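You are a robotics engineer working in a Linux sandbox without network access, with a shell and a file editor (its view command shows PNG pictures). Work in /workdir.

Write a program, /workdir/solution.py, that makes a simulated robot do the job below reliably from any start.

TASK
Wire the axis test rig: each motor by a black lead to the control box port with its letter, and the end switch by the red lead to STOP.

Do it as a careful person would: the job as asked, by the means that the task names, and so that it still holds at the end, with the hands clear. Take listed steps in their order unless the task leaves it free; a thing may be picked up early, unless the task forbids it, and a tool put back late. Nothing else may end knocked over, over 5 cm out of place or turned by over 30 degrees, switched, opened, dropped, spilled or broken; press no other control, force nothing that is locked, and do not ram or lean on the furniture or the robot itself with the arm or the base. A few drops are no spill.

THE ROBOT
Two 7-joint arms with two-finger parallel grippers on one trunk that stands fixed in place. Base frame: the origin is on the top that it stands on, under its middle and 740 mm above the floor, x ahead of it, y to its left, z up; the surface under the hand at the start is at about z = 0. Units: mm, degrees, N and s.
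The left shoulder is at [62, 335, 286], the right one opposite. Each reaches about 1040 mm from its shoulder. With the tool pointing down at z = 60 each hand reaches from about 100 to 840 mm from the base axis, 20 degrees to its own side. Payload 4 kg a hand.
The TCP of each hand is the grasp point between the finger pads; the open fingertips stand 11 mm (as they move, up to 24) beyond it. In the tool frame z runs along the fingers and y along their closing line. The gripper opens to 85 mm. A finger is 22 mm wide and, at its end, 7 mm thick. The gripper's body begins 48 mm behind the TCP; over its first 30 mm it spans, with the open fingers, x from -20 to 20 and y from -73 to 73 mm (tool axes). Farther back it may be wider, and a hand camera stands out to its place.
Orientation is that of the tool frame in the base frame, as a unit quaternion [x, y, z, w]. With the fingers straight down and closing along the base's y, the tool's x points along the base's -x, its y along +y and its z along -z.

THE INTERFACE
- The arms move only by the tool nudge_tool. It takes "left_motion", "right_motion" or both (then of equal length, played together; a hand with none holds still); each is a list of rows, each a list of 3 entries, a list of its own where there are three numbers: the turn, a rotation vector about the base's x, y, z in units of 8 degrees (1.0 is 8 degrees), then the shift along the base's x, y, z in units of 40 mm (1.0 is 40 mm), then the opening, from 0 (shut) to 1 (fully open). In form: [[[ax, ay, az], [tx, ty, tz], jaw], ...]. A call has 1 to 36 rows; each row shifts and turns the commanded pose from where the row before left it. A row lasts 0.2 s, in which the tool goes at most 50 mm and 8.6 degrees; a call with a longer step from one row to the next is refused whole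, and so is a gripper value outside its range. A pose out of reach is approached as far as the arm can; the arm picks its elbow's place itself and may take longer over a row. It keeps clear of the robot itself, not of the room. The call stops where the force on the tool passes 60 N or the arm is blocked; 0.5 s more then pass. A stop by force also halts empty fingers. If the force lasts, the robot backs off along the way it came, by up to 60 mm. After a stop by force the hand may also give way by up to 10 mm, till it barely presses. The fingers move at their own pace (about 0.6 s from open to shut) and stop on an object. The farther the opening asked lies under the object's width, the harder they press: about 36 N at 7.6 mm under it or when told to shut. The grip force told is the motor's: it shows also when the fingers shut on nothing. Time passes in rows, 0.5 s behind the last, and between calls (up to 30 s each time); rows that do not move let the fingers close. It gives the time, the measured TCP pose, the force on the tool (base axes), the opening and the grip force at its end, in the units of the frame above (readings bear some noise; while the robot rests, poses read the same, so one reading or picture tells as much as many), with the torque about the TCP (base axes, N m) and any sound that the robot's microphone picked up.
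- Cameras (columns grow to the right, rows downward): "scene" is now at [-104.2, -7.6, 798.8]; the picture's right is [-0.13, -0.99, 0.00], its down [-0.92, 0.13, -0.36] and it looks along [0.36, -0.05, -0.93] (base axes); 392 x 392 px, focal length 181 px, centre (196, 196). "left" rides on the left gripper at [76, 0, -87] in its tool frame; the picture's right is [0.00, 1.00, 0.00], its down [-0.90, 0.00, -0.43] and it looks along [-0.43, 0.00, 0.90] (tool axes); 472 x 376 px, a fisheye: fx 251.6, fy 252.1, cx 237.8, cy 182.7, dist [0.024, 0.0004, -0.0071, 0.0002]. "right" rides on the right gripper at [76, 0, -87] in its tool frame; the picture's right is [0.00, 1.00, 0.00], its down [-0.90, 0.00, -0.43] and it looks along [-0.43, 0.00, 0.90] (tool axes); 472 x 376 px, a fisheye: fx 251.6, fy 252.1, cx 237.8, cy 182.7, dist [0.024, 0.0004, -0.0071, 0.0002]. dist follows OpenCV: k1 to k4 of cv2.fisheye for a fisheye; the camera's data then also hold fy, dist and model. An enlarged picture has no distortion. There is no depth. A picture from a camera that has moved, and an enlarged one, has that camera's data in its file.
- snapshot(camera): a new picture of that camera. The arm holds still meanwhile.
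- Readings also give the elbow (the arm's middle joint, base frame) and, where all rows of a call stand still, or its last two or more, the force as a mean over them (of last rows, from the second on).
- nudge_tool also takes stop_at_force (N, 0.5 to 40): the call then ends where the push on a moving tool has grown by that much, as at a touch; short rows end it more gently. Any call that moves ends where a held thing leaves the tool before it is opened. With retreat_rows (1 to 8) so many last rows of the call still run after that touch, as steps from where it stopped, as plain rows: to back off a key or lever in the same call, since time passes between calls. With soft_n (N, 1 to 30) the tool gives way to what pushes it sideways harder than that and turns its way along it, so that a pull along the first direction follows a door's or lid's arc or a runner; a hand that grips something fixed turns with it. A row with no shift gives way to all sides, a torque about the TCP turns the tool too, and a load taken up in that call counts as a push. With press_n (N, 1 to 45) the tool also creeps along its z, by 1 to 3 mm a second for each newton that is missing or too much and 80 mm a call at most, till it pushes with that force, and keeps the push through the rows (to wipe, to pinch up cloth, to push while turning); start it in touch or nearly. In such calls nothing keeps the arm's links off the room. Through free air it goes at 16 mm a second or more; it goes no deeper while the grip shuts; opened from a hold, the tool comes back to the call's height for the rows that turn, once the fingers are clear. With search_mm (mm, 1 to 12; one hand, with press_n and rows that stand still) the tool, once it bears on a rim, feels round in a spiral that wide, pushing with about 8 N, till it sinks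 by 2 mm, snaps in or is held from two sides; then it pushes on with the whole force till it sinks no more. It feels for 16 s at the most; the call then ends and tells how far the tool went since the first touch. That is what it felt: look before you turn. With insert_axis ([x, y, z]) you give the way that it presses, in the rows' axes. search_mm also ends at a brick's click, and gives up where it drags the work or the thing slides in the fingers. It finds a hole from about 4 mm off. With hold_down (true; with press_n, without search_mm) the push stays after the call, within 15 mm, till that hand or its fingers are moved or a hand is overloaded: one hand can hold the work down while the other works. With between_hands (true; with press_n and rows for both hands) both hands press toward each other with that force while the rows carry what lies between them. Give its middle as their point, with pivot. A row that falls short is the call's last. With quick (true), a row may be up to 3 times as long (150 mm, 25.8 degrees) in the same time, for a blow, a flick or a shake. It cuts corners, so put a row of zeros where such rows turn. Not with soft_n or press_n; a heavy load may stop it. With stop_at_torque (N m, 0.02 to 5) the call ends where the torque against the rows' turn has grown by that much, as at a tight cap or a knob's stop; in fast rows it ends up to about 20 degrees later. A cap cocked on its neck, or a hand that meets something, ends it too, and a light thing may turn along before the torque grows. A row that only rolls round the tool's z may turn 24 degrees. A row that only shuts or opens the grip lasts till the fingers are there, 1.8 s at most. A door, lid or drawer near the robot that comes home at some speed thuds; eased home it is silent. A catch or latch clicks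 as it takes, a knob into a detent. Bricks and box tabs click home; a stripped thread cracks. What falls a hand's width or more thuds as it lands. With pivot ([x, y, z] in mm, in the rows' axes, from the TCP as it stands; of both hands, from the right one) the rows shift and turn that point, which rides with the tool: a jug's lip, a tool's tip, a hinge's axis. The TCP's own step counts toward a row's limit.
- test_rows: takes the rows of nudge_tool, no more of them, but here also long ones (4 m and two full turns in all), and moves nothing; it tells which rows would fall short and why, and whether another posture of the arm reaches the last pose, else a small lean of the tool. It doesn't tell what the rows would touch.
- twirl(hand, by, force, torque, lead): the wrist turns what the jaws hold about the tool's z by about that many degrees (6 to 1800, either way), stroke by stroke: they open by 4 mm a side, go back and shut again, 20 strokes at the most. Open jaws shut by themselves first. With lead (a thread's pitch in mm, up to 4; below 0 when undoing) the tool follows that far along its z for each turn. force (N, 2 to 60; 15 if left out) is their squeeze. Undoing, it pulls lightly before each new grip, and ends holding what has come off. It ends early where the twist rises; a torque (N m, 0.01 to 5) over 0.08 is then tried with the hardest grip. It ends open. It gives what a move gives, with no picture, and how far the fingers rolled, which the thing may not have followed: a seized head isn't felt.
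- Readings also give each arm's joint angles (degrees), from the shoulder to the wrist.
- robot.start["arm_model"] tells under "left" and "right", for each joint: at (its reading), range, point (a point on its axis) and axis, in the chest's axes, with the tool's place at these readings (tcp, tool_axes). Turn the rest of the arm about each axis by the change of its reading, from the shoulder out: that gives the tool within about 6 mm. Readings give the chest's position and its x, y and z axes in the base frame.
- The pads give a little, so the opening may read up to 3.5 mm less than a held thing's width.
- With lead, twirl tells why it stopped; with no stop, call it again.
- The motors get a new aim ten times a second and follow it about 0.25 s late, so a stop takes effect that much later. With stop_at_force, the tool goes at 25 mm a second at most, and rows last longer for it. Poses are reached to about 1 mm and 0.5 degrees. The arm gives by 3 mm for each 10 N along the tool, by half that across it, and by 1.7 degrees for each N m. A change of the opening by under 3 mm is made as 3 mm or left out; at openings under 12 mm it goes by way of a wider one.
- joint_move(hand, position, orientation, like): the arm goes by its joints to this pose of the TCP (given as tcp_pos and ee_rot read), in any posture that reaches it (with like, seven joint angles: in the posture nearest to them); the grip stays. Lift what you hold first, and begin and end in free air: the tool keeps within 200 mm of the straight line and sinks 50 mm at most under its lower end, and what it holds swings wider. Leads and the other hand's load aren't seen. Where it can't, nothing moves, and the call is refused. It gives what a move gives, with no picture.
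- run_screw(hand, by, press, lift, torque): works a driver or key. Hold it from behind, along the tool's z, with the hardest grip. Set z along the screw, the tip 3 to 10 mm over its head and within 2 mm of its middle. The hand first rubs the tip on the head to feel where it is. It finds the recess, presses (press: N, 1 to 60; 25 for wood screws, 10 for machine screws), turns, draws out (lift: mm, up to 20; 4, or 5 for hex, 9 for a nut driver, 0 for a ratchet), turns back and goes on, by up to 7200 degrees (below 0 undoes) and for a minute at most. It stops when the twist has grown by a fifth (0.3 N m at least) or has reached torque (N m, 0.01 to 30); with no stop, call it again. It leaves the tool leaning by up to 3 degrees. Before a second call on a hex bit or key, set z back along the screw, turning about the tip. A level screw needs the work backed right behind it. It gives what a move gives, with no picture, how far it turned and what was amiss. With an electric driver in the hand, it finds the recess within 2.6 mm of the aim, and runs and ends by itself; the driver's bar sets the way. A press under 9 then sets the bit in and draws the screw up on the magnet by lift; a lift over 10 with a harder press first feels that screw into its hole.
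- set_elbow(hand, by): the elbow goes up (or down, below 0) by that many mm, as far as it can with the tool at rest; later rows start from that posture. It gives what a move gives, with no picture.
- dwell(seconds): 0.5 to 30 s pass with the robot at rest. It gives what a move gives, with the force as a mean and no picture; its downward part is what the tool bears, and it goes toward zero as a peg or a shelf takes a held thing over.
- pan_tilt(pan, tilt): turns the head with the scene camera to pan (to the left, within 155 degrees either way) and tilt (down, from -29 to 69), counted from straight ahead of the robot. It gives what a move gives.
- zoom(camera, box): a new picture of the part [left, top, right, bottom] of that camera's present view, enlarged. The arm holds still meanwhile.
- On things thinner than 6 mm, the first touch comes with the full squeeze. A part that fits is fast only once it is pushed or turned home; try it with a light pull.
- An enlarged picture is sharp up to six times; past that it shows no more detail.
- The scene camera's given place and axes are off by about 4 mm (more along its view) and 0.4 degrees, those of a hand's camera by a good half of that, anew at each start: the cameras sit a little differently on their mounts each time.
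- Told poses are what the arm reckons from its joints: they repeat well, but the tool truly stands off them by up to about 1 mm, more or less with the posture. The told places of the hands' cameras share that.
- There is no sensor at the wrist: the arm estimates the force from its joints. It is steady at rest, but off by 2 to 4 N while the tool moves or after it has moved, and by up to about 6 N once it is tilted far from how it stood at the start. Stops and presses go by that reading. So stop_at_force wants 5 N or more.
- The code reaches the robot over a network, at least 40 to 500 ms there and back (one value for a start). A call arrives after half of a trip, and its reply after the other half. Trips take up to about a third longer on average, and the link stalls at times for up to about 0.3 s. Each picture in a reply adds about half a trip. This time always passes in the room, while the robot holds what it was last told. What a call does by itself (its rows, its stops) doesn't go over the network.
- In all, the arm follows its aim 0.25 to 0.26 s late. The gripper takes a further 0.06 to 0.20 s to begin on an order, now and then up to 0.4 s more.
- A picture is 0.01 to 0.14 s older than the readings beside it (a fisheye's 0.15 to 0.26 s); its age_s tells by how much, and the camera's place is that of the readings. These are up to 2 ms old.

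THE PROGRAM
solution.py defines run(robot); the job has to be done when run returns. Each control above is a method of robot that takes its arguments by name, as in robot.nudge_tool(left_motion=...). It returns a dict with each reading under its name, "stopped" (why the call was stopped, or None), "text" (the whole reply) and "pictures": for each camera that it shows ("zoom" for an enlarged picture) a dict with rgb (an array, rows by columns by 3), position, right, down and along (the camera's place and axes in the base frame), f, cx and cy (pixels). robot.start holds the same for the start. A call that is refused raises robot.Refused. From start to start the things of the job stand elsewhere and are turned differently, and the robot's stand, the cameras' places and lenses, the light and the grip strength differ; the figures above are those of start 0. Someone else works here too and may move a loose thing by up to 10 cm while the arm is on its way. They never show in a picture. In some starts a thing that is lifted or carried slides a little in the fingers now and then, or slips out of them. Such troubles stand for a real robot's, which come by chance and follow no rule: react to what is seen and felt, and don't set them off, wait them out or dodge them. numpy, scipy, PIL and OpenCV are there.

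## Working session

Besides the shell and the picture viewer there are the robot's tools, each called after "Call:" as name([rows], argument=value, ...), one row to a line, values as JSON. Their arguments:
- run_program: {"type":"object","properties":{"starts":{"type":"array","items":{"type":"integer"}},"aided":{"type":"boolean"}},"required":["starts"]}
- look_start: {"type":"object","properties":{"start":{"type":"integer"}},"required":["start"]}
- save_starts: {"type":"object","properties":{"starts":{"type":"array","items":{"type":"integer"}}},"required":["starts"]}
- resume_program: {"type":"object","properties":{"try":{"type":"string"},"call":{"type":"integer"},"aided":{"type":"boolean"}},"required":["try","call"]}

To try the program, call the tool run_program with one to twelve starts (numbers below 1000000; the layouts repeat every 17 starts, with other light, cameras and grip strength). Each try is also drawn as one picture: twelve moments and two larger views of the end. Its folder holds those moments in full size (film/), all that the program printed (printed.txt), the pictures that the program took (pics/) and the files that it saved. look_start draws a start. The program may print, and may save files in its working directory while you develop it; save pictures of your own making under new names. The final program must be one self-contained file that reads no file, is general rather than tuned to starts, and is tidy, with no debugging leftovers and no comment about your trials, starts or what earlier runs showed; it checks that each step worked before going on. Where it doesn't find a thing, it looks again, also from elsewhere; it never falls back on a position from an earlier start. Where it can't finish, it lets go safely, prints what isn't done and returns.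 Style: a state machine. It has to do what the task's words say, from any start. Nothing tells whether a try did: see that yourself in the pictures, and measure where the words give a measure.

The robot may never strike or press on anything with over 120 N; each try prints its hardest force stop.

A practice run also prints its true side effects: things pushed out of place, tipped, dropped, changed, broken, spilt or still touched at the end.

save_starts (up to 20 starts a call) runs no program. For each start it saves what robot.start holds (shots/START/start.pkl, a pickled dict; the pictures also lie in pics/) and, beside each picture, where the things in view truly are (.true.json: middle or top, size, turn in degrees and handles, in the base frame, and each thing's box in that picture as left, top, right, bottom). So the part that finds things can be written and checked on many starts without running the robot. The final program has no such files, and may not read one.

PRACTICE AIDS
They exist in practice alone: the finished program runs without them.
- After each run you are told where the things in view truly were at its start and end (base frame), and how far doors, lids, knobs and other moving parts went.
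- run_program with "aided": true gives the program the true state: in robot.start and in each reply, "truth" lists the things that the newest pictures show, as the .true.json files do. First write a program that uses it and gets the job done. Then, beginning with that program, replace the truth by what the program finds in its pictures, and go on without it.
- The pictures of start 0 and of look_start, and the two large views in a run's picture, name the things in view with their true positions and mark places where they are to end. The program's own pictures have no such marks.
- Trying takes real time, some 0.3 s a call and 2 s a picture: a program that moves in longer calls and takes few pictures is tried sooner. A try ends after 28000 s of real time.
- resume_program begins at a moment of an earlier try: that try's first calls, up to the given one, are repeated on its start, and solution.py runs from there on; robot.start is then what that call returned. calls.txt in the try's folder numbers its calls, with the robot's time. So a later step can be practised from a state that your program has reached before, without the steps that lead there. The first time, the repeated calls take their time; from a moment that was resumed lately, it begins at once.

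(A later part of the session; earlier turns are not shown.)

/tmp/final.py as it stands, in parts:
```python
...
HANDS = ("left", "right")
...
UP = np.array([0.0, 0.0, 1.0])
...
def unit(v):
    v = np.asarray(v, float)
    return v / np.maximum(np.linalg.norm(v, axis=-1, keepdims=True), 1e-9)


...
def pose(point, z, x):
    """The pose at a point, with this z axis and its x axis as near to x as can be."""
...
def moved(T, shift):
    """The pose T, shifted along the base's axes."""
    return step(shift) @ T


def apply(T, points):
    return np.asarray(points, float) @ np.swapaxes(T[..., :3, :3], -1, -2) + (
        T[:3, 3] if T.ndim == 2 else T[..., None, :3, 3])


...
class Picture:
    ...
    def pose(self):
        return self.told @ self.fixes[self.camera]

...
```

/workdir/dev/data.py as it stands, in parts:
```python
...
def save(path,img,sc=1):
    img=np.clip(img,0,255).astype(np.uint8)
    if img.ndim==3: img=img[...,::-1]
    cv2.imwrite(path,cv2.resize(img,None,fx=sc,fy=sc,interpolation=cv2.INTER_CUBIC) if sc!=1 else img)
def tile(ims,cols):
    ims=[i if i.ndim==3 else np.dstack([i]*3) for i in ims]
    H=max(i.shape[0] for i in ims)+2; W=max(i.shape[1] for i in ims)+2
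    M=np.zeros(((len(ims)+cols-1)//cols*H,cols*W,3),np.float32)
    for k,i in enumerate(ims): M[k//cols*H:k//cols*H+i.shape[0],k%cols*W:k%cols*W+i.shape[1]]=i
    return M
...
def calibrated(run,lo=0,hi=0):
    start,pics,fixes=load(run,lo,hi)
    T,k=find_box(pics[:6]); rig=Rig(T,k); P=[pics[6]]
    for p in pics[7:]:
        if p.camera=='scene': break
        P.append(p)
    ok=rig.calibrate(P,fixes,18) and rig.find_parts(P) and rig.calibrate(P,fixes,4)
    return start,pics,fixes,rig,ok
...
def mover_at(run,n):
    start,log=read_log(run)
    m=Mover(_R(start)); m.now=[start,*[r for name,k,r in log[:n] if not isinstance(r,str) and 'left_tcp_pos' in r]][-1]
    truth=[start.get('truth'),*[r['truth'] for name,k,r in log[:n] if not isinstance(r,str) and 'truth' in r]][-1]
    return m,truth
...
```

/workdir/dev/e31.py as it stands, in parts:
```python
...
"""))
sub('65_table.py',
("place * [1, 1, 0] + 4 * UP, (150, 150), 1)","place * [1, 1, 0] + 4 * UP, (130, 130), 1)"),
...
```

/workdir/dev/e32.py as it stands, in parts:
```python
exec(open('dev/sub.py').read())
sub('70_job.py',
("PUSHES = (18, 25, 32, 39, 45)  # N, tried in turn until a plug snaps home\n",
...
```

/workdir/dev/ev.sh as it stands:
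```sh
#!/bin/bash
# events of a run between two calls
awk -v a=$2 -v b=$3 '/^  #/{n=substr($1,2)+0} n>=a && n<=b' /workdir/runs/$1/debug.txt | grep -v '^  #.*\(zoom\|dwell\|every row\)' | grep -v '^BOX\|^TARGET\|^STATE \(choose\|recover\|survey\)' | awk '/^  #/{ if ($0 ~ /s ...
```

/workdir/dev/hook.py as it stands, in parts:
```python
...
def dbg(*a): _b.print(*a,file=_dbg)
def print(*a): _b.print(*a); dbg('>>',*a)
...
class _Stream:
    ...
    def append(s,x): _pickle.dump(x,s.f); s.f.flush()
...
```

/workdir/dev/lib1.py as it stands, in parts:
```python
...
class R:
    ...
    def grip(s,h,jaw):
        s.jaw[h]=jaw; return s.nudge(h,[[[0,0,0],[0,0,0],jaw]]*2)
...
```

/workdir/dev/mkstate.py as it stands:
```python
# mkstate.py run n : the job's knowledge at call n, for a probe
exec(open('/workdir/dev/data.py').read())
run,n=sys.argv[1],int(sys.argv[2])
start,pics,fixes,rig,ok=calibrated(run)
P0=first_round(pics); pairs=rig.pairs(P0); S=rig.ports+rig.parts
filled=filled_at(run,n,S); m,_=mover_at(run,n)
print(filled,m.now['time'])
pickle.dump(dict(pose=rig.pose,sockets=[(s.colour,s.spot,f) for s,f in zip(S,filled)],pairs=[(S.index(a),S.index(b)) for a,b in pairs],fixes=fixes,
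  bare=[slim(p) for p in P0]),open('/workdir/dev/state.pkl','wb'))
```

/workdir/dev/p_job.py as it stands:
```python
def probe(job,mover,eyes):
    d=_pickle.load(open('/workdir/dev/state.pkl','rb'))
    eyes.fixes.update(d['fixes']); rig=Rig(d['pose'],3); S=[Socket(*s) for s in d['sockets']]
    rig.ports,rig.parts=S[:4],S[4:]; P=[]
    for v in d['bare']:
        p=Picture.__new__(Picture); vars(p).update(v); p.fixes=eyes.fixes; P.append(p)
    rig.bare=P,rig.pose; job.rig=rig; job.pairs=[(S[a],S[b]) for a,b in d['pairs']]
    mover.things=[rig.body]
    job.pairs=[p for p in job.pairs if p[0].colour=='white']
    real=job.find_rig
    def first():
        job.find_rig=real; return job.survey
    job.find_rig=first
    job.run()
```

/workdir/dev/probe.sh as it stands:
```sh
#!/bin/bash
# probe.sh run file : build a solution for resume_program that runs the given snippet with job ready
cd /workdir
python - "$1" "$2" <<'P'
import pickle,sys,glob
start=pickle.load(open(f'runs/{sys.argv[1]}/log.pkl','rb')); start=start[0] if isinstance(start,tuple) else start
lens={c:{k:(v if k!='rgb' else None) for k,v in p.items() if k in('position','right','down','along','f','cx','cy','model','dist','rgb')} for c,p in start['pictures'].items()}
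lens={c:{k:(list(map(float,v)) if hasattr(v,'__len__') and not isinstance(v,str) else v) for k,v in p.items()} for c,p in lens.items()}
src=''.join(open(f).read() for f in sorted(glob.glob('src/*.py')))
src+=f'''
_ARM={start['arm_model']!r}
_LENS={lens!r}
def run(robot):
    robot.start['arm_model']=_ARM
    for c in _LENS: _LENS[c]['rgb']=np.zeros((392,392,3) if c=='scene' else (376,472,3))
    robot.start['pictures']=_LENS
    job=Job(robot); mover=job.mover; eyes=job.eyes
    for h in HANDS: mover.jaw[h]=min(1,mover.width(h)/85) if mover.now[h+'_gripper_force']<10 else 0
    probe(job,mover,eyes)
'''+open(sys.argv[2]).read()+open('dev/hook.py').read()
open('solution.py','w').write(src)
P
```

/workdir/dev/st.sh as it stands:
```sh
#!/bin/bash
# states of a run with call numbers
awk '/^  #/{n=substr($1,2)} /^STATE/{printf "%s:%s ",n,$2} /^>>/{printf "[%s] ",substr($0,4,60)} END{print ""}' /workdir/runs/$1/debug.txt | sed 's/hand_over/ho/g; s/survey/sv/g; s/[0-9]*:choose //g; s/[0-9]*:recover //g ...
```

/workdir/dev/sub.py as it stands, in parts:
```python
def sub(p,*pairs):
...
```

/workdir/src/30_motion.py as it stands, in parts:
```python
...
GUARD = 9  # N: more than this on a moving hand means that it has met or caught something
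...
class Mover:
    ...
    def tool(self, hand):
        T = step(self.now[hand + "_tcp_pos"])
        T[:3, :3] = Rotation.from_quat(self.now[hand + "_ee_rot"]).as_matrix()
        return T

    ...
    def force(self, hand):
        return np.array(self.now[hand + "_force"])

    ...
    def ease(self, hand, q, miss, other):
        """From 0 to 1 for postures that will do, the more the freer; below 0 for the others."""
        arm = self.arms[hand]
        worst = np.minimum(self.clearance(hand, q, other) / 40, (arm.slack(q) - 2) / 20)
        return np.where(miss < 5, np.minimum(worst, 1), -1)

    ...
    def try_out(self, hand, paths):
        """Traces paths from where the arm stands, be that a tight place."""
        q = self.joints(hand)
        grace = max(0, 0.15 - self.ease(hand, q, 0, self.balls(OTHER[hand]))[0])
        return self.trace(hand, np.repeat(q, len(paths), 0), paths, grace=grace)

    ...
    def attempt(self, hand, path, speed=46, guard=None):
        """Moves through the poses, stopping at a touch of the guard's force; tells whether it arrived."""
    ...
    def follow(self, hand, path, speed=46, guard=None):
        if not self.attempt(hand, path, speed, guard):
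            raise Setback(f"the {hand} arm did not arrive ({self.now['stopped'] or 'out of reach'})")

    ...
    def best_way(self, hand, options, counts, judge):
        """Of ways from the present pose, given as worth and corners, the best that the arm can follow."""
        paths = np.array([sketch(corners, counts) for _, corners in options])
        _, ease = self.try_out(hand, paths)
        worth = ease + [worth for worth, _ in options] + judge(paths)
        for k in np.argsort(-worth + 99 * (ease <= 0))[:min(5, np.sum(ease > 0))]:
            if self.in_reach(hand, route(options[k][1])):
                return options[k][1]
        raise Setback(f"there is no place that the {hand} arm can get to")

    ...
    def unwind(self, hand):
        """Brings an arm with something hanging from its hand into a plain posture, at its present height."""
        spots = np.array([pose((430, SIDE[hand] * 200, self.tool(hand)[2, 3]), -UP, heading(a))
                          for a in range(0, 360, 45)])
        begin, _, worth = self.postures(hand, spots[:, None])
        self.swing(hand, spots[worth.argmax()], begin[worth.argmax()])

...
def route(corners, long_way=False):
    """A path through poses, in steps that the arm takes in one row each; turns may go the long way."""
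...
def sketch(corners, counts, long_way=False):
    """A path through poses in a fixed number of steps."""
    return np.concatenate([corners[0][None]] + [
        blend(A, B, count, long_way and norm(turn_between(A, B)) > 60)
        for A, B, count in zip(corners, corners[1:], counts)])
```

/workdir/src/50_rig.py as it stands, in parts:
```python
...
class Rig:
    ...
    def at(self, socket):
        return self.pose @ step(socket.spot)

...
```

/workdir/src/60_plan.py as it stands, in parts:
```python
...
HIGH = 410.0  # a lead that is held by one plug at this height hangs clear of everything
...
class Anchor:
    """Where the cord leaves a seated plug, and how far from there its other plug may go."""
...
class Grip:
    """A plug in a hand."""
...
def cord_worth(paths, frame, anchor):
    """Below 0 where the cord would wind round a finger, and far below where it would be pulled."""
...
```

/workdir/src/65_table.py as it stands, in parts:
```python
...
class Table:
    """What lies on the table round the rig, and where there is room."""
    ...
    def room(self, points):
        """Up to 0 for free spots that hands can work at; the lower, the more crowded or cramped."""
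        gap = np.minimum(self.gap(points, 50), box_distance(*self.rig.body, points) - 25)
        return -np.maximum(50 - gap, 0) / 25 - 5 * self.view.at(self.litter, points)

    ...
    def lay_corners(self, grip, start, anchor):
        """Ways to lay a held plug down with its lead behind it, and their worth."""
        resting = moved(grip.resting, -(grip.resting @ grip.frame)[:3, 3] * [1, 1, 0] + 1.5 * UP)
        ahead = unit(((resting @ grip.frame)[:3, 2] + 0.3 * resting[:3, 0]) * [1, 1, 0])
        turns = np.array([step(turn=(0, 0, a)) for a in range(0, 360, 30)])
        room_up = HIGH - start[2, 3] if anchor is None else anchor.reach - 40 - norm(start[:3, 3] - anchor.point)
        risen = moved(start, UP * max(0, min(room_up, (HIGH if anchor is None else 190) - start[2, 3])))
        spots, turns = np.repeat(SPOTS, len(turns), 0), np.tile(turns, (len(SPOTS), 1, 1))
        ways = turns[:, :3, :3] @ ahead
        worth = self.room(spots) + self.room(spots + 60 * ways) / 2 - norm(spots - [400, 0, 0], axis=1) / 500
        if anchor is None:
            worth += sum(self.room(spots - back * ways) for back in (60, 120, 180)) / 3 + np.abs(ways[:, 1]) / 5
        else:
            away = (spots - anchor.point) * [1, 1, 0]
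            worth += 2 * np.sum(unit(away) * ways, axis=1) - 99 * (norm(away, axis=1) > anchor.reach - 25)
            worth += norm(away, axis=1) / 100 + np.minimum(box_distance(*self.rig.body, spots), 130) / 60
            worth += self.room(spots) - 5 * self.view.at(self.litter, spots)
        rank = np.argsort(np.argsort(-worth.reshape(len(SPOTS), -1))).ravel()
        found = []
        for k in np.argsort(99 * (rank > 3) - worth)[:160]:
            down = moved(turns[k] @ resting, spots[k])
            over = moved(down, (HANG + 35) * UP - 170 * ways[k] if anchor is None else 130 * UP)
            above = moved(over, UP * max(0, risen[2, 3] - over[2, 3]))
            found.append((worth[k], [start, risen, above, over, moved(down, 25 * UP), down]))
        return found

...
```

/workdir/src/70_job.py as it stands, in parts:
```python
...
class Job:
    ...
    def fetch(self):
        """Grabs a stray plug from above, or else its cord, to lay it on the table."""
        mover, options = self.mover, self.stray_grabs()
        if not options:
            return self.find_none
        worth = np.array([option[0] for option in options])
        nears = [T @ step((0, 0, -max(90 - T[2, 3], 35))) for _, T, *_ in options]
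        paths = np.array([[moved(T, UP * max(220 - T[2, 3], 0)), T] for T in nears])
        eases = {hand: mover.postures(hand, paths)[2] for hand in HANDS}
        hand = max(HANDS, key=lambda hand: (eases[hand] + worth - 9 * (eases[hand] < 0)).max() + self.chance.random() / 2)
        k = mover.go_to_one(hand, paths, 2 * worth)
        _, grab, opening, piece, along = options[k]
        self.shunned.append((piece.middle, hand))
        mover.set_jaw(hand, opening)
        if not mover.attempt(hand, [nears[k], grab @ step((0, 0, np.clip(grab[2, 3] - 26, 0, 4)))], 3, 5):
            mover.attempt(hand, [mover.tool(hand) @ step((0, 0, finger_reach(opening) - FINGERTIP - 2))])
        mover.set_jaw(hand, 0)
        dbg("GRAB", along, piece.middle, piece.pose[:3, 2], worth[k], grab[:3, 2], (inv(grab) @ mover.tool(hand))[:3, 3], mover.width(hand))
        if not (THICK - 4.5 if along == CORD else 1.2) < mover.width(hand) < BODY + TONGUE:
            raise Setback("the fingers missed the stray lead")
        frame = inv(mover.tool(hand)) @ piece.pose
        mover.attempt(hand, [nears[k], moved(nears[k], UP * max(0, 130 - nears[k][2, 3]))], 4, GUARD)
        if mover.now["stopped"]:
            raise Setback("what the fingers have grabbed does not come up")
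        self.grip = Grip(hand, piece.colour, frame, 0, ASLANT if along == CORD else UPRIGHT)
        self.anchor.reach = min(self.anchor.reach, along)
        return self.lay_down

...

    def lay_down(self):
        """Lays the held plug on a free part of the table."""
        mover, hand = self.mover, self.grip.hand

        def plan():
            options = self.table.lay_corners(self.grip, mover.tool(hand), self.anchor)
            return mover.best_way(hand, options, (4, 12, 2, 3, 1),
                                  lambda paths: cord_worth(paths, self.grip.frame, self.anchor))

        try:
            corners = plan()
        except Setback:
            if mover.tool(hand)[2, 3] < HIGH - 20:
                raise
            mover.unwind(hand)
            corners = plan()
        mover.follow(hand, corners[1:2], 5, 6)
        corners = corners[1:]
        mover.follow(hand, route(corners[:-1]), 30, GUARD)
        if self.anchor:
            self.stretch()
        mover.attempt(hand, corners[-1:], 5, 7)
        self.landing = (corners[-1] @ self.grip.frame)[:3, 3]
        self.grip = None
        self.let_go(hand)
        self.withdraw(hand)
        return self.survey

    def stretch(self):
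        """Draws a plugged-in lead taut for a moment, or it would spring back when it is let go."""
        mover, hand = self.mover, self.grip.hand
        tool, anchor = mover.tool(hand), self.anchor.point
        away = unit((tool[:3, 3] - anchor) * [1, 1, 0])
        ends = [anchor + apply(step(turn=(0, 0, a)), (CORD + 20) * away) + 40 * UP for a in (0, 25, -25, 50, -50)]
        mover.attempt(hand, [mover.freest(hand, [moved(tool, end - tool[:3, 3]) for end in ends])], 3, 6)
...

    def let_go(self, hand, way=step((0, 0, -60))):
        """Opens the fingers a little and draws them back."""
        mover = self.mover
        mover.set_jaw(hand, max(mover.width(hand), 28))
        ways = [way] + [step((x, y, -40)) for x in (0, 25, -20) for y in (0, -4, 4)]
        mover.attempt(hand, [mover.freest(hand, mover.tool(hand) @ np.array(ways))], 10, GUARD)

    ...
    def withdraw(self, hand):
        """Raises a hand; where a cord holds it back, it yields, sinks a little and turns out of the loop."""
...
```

View /workdir/dev/a.png

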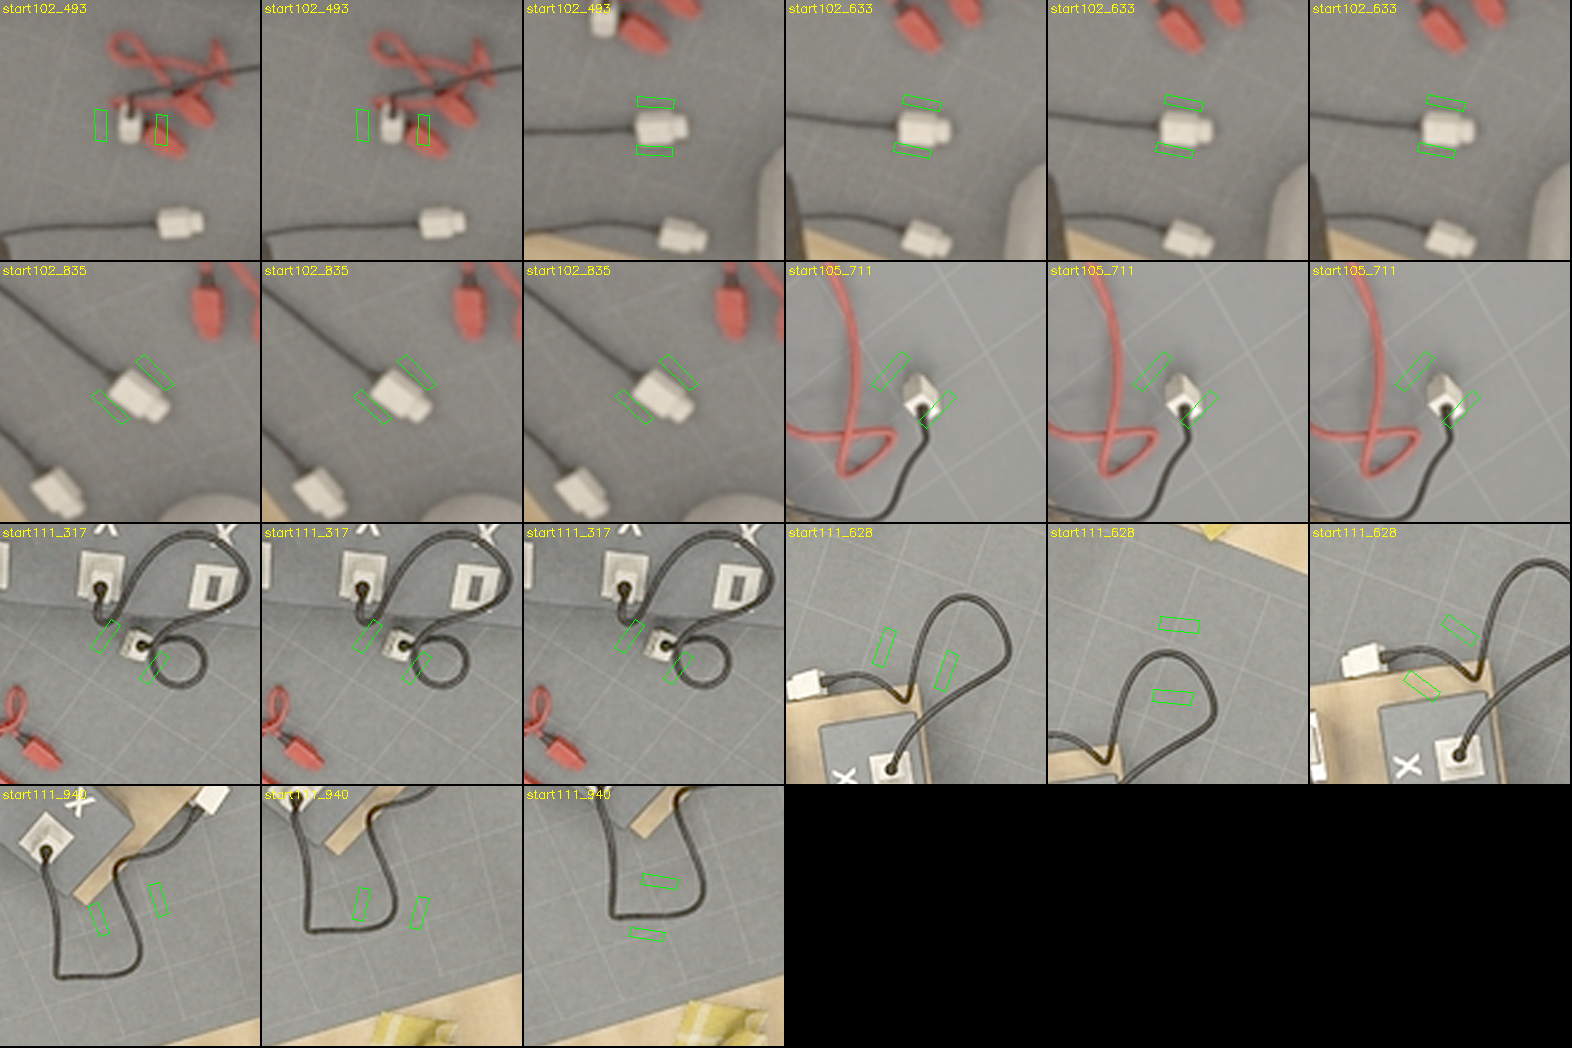

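```bash
cd /workdir; python dev/mkstate.py 034_start111 620; dev/probe.sh 034_start111 dev/p_job.py
```

```text
[True, True, True, False, False, True, True, False] 1348.4
```

Call:
resume_program(try="034_start111", call=620)

```text
start 111: the program ran to its end; ended at 2137 s after 443 calls; force stops 0; side effects: none; picture: runs/035_start111/film.png
truly, at the start (base frame, mm): black motor lead middle [96.0, -166.0, 12.0]; motor plug middle [78.0, -221.0, 6.0], turned 74.0 degrees; motor plug middle [39.0, -212.0, 6.0], turned 169.0 degrees; black motor lead middle [-27.0, -183.0, 16.0]; motor plug middle [-2.0, -261.0, 6.0], turned 92.0 degrees; motor plug middle [-41.0, -268.0, 6.0], turned -105.0 degrees; black motor lead middle [309.0, 166.0, 15.0]; motor plug middle [228.0, 121.0, 6.0], turned 151.0 degrees; motor plug middle [211.0, 157.0, 6.0], turned 122.0 degrees; red switch lead middle [165.0, -211.0, 17.0]; switch plug middle [162.0, -260.0, 6.0], turned -14.0 degrees; switch plug middle [122.0, -254.0, 6.0], turned -145.0 degrees; axis test rig middle [345.0, -158.0, 34.0], turned 119.0 degrees
truly, at the end (base frame, mm): black motor lead middle [343.0, -184.0, 96.0]; motor plug middle [413.0, -244.0, 79.0], turned 120.0 degrees; motor plug middle [301.0, -216.0, 67.0], turned -63.0 degrees; black motor lead middle [310.0, -155.0, 119.0]; motor plug middle [310.0, -55.0, 79.0], turned 117.0 degrees; motor plug middle [329.0, -269.0, 67.0], turned -62.0 degrees; black motor lead middle [266.0, -110.0, 95.0]; motor plug middle [271.0, -164.0, 67.0], turned 117.0 degrees; motor plug middle [344.0, -118.0, 79.0], turned 119.0 degrees; red switch lead middle [162.0, -203.0, 13.0]; switch plug middle [160.0, -264.0, 7.0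], turned -24.0 degrees; switch plug middle [78.0, -171.0, 9.0], turned 113.0 degrees; folded orange t-shirt middle [400.0, 613.0, 31.0], turned 91.0 degrees; folded orange t-shirt middle [395.0, 607.0, 10.0], turned 89.0 degrees; orange t-shirt middle [255.0, 393.0, 30.0], its own corners (two of the hem, then the upper outer ends) [[234.0, 316.0, 2.0], [284.0, 382.0, 5.0], [341.0, 381.0, 1.0], [166.0, 338.0, 1.0]], the middle of its top edge [280.0, 492.0, 9.0], 18% lying open; yellow towel middle [253.0, -606.0, 19.0], its own corners [[196.0, -553.0, 1.0], [156.0, -627.0, 1.0], [375.0, -639.0, 1.0], [322.0, -476.0, 1.0]], 27% lying open
pick_up: the arm can't get down to the plug
pick_up: the arm can't get down to the plug
pick_up: the arm can't get down to the plug
All leads are wired.
cpu 72.2 calls 443 MB 442
```

```bash
cd /workdir; dev/st.sh 035_start111; dev/ev.sh 035_start111 0 443 170 | grep -v '^STATE\|^FIT\|^PUSH' | head -60
```

```text
:first :sv 8:search 44:fetch 52:lay_down 68:sv 77:search 113:fetch 121:lay_down 141:sv 151:me 159:pu [pu: the arm can't get down to the plug] 167:sv 174:me 182:pu [pu: the arm can't get down to the plug] 190:sv 197:search 229:me 237:pu [pu: the arm can't get down to the plug] 249:sv 256:search 293:me 301:pu 311:lay_down 329:sv 339:me 347:pu 357:pr 359:ho 381:carry 383:aim 386:in 393:rel 397:sv 407:inspect [All leads are wired.] [cpu 72.2 calls 443 MB 442] 
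PLUGS [([18.0, -23.0], 0.57), ([16.0, 25.0], 0.52), ([319.0, -512.0], 0.47)]
PLUGS [([404.0, -308.0], 0.84)]
STRAYS [(([ 403.2, -305.8, 11.7]), 0.83), (([ 408.5, -171.2, 83.7]), 0.45), (([ 413.6, -239.1, 12.7]), 0.51), (([ 453.5, -216.6, 50.7]), 0.41)]
GRAB 204.0 [ 337. -352.2 78.2] [0.2 1. 0. ] 1.1652103120989001 [-0.1 -0.4 -0.9] [-0.4 0.5 5.4] 2.8
 #56 test left left hand would fall short: row 3, 4 (row 3: the arm would meet the other arm; short by 76.0 mm and 0.0 degrees; another posture of the arm reaches the las
 #57 test left left hand would fall short: row 2, 3, 4 (row 2: the arm would meet the other arm; short by 50.0 mm and 0.0 degrees; no clear posture reaches the last pose 
 #58 test left left hand would fall short: row 2, 3, 4 (row 2: joint 4 at its end (1 is at the shoulder); short by 66.0 mm and 0.0 degrees; no clear posture reaches the l
 #59 test left left hand would fall short: row 1, 2, 3, 4 (row 1: joint 4 at its end (1 is at the shoulder); short by 20.0 mm and 0.0 degrees; no clear posture reaches th
 #61 nudge l {'stop_at_force': 6} t1467.9 p[139.3, -242.7, 105.2] F[4.8, -1.8, -0.5] w2.8 q[96, 49, 28, 74, -23, 62, -96] ['stopped in row 15 (left hand): the force on th
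STRETCH 191.8018521052321 [ 4.8 -1.8 -0.5]
PLUGS [([271.0, -252.0], 0.98), ([18.0, -23.0], 0.57), ([16.0, 25.0], 0.52)]
PLUGS [([268.0, -251.0], 0.9)]
STRAYS [(([ 269.3, -251.3, 17.7]), 0.82), (([ 416.6, -239.1, 12.7]), 0.51), (([ 405.5, -168.2, 79.7]), 0.45), (([ 449.4, -218.4, 52.7]), 0.46)]
GRAB 294.0 [ 247.5 -296.2 16.7] [ 0.9 0.5 -0.2] 1.6347521604724178 [ 0. 0. -1.] [0.7 2.5 2.3] 2.8
 #125 test left left hand would fall short: row 1, 2, 3, 4 (row 1: the arm would meet the other arm; short by 22.0 mm and 0.0 degrees; no clear posture reaches the last p
 #126 test left left hand would fall short: row 2, 3, 4 (row 2: the arm would meet the other arm; short by 56.0 mm and 0.0 degrees; another posture of the arm reaches the
 #127 test left left hand would fall short: row 1, 2, 3, 4 (row 1: the arm would meet the other arm; short by 26.0 mm and 0.0 degrees; no clear posture reaches the last p
 #128 test left left hand would fall short: row 1, 2, 3, 4 (row 1: the arm would meet the robot's body; short by 26.0 mm and 0.0 degrees; no clear posture reaches the las
 #129 nudge l {'stop_at_force': 6} t1604.7 p[200.1, -327.8, 82.2] F[4.7, 0.2, 0.7] w2.8 q[73, 63, -16, 45, 15, 74, 5] ['stopped in row 10 (left hand): the force on the to
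STRETCH 142.08041306892648 [4.7 0.2 0.7]
 #136 nudge l {'stop_at_force': 6} t1617.1 p[210.4, -310.0, 201.6] F[3.1, -0.4, -2.6] w28.4 q[72, 56, -16, 37, 14, 88, 8] ['stopped in row 21 (left hand): the force on th
SNAG [ 3.1 -0.4 -2.6] [ 0.4 -3.1 0. ]
 #141 nudge l {'stop_at_force': 6} t1629.1 p[251.6, -309.3, 279.4] F[1.3, -1.8, -0.9] w28.0 q[73, 65, -26, 3, 26, 113, 96] ['heard: thud']
PLUGS [([164.0, -348.0], 0.99), ([16.0, 25.0], 0.51), ([13.0, -24.0], 0.51)]
PICK left [ 164.5 -348.5 5.5] -0.9842962469553982 True
 #162 test left left hand would fall short: row 2 (row 2: the arm would meet the robot's body; short by 16.0 mm and 0.0 degrees; another posture of the arm reaches the la
>> pick_up: the arm can't get down to the plug
PLUGS [([164.0, -348.0], 0.99), ([18.0, -23.0], 0.55), ([16.0, 25.0], 0.51)]
PICK left [ 164.5 -348.5 5.5] -1.8190063611381522 True
 #185 test left left hand would fall short: row 2 (row 2: the arm would meet the robot's body; short by 10.0 mm and 0.0 degrees; another posture of the arm reaches the la
>> pick_up: the arm can't get down to the plug
PLUGS [([164.0, -348.0], 0.98), ([18.0, -23.0], 0.57), ([14.0, 25.0], 0.49), ([319.0, -512.0], 0.46)]
PLUGS [([164.0, -348.0], 1.0), ([-16.0, -16.0], 0.46)]
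PICK left [ 164.5 -348.5 5.5] -0.582502604197607 True
 #243 test left left hand would fall short: row 2 (row 2: the arm would meet the robot's body; short by 12.0 mm and 0.0 degrees; another posture of the arm reaches the la
>> pick_up: the arm can't get down to the plug
 #244 test left left hand would fall short: row 4 (row 4: the arm would meet the other arm; short by 17.0 mm and 0.0 degrees; no clear posture reaches the last pose from 
PLUGS [([164.0, -348.0], 0.97), ([13.0, -24.0], 0.53), ([16.0, 25.0], 0.51)]
PLUGS [([163.0, -346.0], 0.95), ([19.0, 7.0], 0.71)]
PICK right [ 163. -345.5 5.5] 1.0229987634089444 False
 #315 test right right hand would fall short: row 2, 3, 4 (row 2: the arm would meet the robot's body; short by 57.0 mm and 0.0 degrees; another posture of the arm reache
 #316 test right right hand would fall short: row 2, 3, 4 (row 2: joint 4, 7 at its end (1 is at the shoulder); short by 29.0 mm and 0.0 degrees; another posture of the a
 #317 test right right hand would fall short: row 1, 2, 3, 4 (row 1: joint 4 at its end (1 is at the shoulder); short by 15.0 mm and 0.0 degrees; no clear posture reaches
 #318 test right right hand would fall short: row 1, 2, 3, 4 (row 1: joint 4 at its end (1 is at the shoulder); short by 15.0 mm and 0.0 degrees; no clear posture reaches
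STRETCH 189.9466475340251 [-0.2 0.1 1.2]
PLUGS [([178.0, -210.0], 0.83), ([13.0, -24.0], 0.53), ([16.0, 25.0], 0.51)]
PICK left [ 178. -210.5 5.5] 0.6928676224678342 True
COVERED 5.912217028437773 -0.019438908352233563
SLOTSCORE 0.9915642
SLOT [0.1 0.1 0. ]
START [ 0.1 -0.5 -11.8] [ 0. -0. 0.2]
 #390 nudge r {'stop_at_force': 6} t2049.9 p[309.6, -53.1, 106.8] F[-1.1, 0.8, 1.1] w16.0 q[55, 26, 9, 117, -6, 38, 74] ['stopped in row 3 (right hand): the force on the 
TOUCH [ 0.3 0.6 -6.6]
 #392 nudge r {'press_n': 18} t2055.3 p[309.2, -53.5, 100.1] F[-2.3, -1.2, 10.6] w16.0 q[54, 26, 9, 118, -6, 37, 74] ['heard: snap']
>> All leads are wired.
>> cpu 72.2 calls 443 MB 442
```

```bash
cd /workdir; cat > /tmp/e2.py <<'E'
exec(open('dev/sub.py').read())
sub('65_table.py',
('''        """Ways to lay a held plug down with its lead behind it, and their worth."""
''','''        """Ways to lay a held plug down with its lead behind it, and their worth.

        The last corner is an excursion on the way down, where a plugged-in lead would be drawn taut."""
'''),
('''            found.append((worth[k], [start, risen, above, over, moved(down, 25 * UP), down]))
''','''            low = moved(down, 25 * UP)
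            found.append((worth[k], [start, risen, above, over, low, down, low]))
            if anchor:
                taut = anchor.point + (anchor.reach + 100) * unit(away[k]) + 20 * UP
                found.append((worth[k] + 2.5, found[-1][1][:-1] + [moved(low, taut - spots[k] - 25 * UP)]))
'''),
('[:160]','[:120]'))
sub('70_job.py',
(('    def lay_down(self):','    def let_go(self'),'''    def lay_down(self):
        """Lays the held plug on a free part of the table.

        A plugged-in lead is drawn taut for a moment, or it would spring back when it is let go."""
        mover, hand = self.mover, self.grip.hand

        def plan():
            options = self.table.lay_corners(self.grip, mover.tool(hand), self.anchor)
            return mover.best_way(hand, options, (4, 12, 2, 3, 1, 3),
                                  lambda paths: cord_worth(paths[:, :-3], self.grip.frame, self.anchor))

        try:
            corners = plan()
        except Setback:
            if mover.tool(hand)[2, 3] < HIGH - 20:
                raise
            mover.unwind(hand)
            corners = plan()
        _, risen, above, over, low, down, taut = corners
        mover.follow(hand, [risen], 5, 6)
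        mover.follow(hand, route([risen, above, over, low]), 30, GUARD)
        if taut is not low:
            mover.attempt(hand, [taut], 3, 7)
            dbg("STRETCH", norm(mover.tool(hand)[:3, 3] - self.anchor.point), mover.force(hand), mover.now["stopped"])
            mover.attempt(hand, [low], 15)
        mover.attempt(hand, [down], 5, 7)
        self.landing = (down @ self.grip.frame)[:3, 3]
        dbg("LAID", self.landing, taut is not low)
        self.grip = None
        self.let_go(hand)
        self.withdraw(hand)
        return self.survey

'''),
('''        hand = max(HANDS, key=lambda hand: (eases[hand] + worth - 9 * (eases[hand] < 0)).max() + self.chance.random() / 2)
''','''        hand = max(HANDS, key=lambda h: (eases[h] + worth - 9 * (eases[h] < 0)).max() + self.chance.random() / 2)
'''))
sub('30_motion.py',('[:min(5, np.sum(ease > 0))]','[:min(25, np.sum(ease > 0))]'))
E
python /tmp/e2.py && dev/build.sh && cat > dev/t45.py <<'E'
exec(open('/workdir/dev/data.py').read())
for run,ns,n,hand,port in (('034_start102',385,403,'right',1),('034_start111',576,607,'right',0),('034_start103',1150,1185,'right',3)):
    start,pics,fixes,rig,ok=calibrated(run,ns-8,ns)
    P=[p for p in pics if p.camera=='scene' and ns-8<=p.n<=ns][-6:]
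    m,_=mover_at(run,n); m.things=[rig.body]; t=Table(P,rig,m)
    m0,_=mover_at(run,{403:402,607:593,1185:1170}[n]); tool0=m0.tool(hand)
    frame=inv(tool0)@pose(apply(tool0,(-8,0,19)),tool0[:3,0]*[1,1,0]*-1,-tool0[:3,2])
    g=Grip(hand,'white',frame,0,tool0); a=Anchor(apply(rig.at(rig.ports[port]),39*UP),240); t0=time.time()
    o=t.lay_corners(g,m.tool(hand),a)
    c=m.best_way(hand,o,(4,12,2,3,1,3),lambda p:cord_worth(p[:,:-3],g.frame,a))
    print(run,a.point.round(),(c[5]@frame)[:3,3].round(),(c[5]@frame)[:3,2],(c[6]@frame)[:3,3].round(),round(time.time()-t0,1),[round(w,1) for w,cc in o if cc is c],max(w for w,_ in o))
E
python dev/t45.py
```

```text
034_start102 [ 294. -200.   95.] [170. -80.  15.] [-0.98  0.18  0.  ] [ 50.  37. 130.] 0.4 [np.float64(3.7)] 4.411316102397312
034_start111 [ 329. -270.   96.] [ 250. -320.   14.] [-0.56 -0.83 -0.  ] [ 250. -320.   39.] 0.4 [np.float64(1.9)] 4.419956270086855
034_start103 [268. 240.  96.] [210.  40.  15.] [ 0. -1.  0.] [173. -86. 132.] 0.3 [np.float64(7.8)] 7.7771290217219065
```

```bash
cd /workdir; cat >> dev/t45.py <<'E'
    if '111' in run:
        paths=np.array([sketch(cc,(4,12,2,3,1,3)) for _,cc in o]); _,ease=m.try_out(hand,paths); j=cord_worth(paths[:,:-3],g.frame,a)
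        for k in np.argsort([-w for w,_ in o])[:24]: print('  ',round(o[k][0],1),(o[k][1][5]@frame)[:3,3].round(),(o[k][1][5]@frame)[:3,2],o[k][1][6] is not o[k][1][4],round(ease[k],2),round(j[k],1))
        im=np.sqrt(np.clip(t.view.rgb,0,255)/255)*255; pts=t.view.points*[1,1,0]; room=t.room(pts.reshape(-1,3)).reshape(pts.shape[:2])
        save('dev/a.png',tile([im,np.dstack([np.clip(-room*100,0,255),np.clip(t.litter*1000,0,255),im[...,2]*.6])],2))
E
python dev/t45.py
```

```text
034_start102 [ 294. -200.   95.] [170. -80.  15.] [-0.98  0.18  0.  ] [ 50.  37. 130.] 0.4 [np.float64(3.7)] 4.411316102397312
034_start111 [ 329. -270.   96.] [ 250. -320.   14.] [-0.56 -0.83 -0.  ] [ 250. -320.   39.] 0.5 [np.float64(1.9)] 4.419956270086855
   4.4 [ 250. -320.   14.] [-0.56 -0.83 -0.  ] True -0.09 -1.1
   4.2 [ 250. -320.   14.] [-0.07 -1.   -0.  ] True -0.1 -1.2
   4.1 [ 250. -320.   14.] [-0.9  -0.44 -0.  ] True -1.0 -1.2
   4.0 [ 170. -160.   14.] [-1.    0.07 -0.  ] True -0.04 -1.0
   3.9 [ 170. -160.   14.] [-0.83  0.56 -0.  ] True -1.0 -1.0
   3.7 [ 170. -160.   14.] [-0.44  0.9  -0.  ] True -1.0 -1.0
   3.6 [ 250. -320.   14.] [-1.    0.07 -0.  ] True -0.04 -1.2
   3.0 [ 210. -240.   14.] [-0.83  0.56 -0.  ] True -1.0 -1.1
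   2.9 [ 170. -160.   14.] [-0.9  -0.44 -0.  ] True -0.1 -1.2
   2.9 [ 490. -320.   14.] [ 0.44 -0.9  -0.  ] True -0.23 -1.1
   2.9 [ 210. -240.   14.] [-0.44  0.9  -0.  ] True -0.06 -1.1
   2.8 [ 490. -320.   14.] [ 0.83 -0.56 -0.  ] True -0.01 -1.0
   2.7 [ 490. -320.   14.] [ 1.   -0.07 -0.  ] True -0.16 -1.0
   2.6 [ 490. -320.   14.] [-0.07 -1.   -0.  ] True -0.9 -1.2
   2.6 [ 130. -200.   14.] [-0.83  0.56 -0.  ] True -0.04 -1.2
   2.4 [ 210. -320.   14.] [-0.56 -0.83 -0.  ] True -1.0 -1.1
   2.4 [ 210. -240.   14.] [-1.    0.07 -0.  ] True -1.0 -1.2
   2.2 [ 210. -320.   14.] [-0.07 -1.   -0.  ] True -1.0 -1.2
   2.2 [ 210. -320.   14.] [-0.9  -0.44 -0.  ] True -0.03 -1.1
   2.1 [ 210. -280.   14.] [-0.9  -0.44 -0.  ] True -0.1 -1.2
   2.0 [ 130. -200.   14.] [-1.    0.07 -0.  ] True -1.0 -1.2
   2.0 [ 210. -200.   14.] [-0.83  0.56 -0.  ] True -1.0 -1.0
   1.9 [ 450. -320.   14.] [ 0.83 -0.56 -0.  ] True -0.18 -1.0
   1.9 [ 210. -280.   14.] [-0.56 -0.83 -0.  ] True -1.0 -1.1
034_start103 [268. 240.  96.] [210.  40.  15.] [ 0. -1.  0.] [173. -86. 132.] 0.4 [np.float64(7.8)] 7.7771290217219065
```

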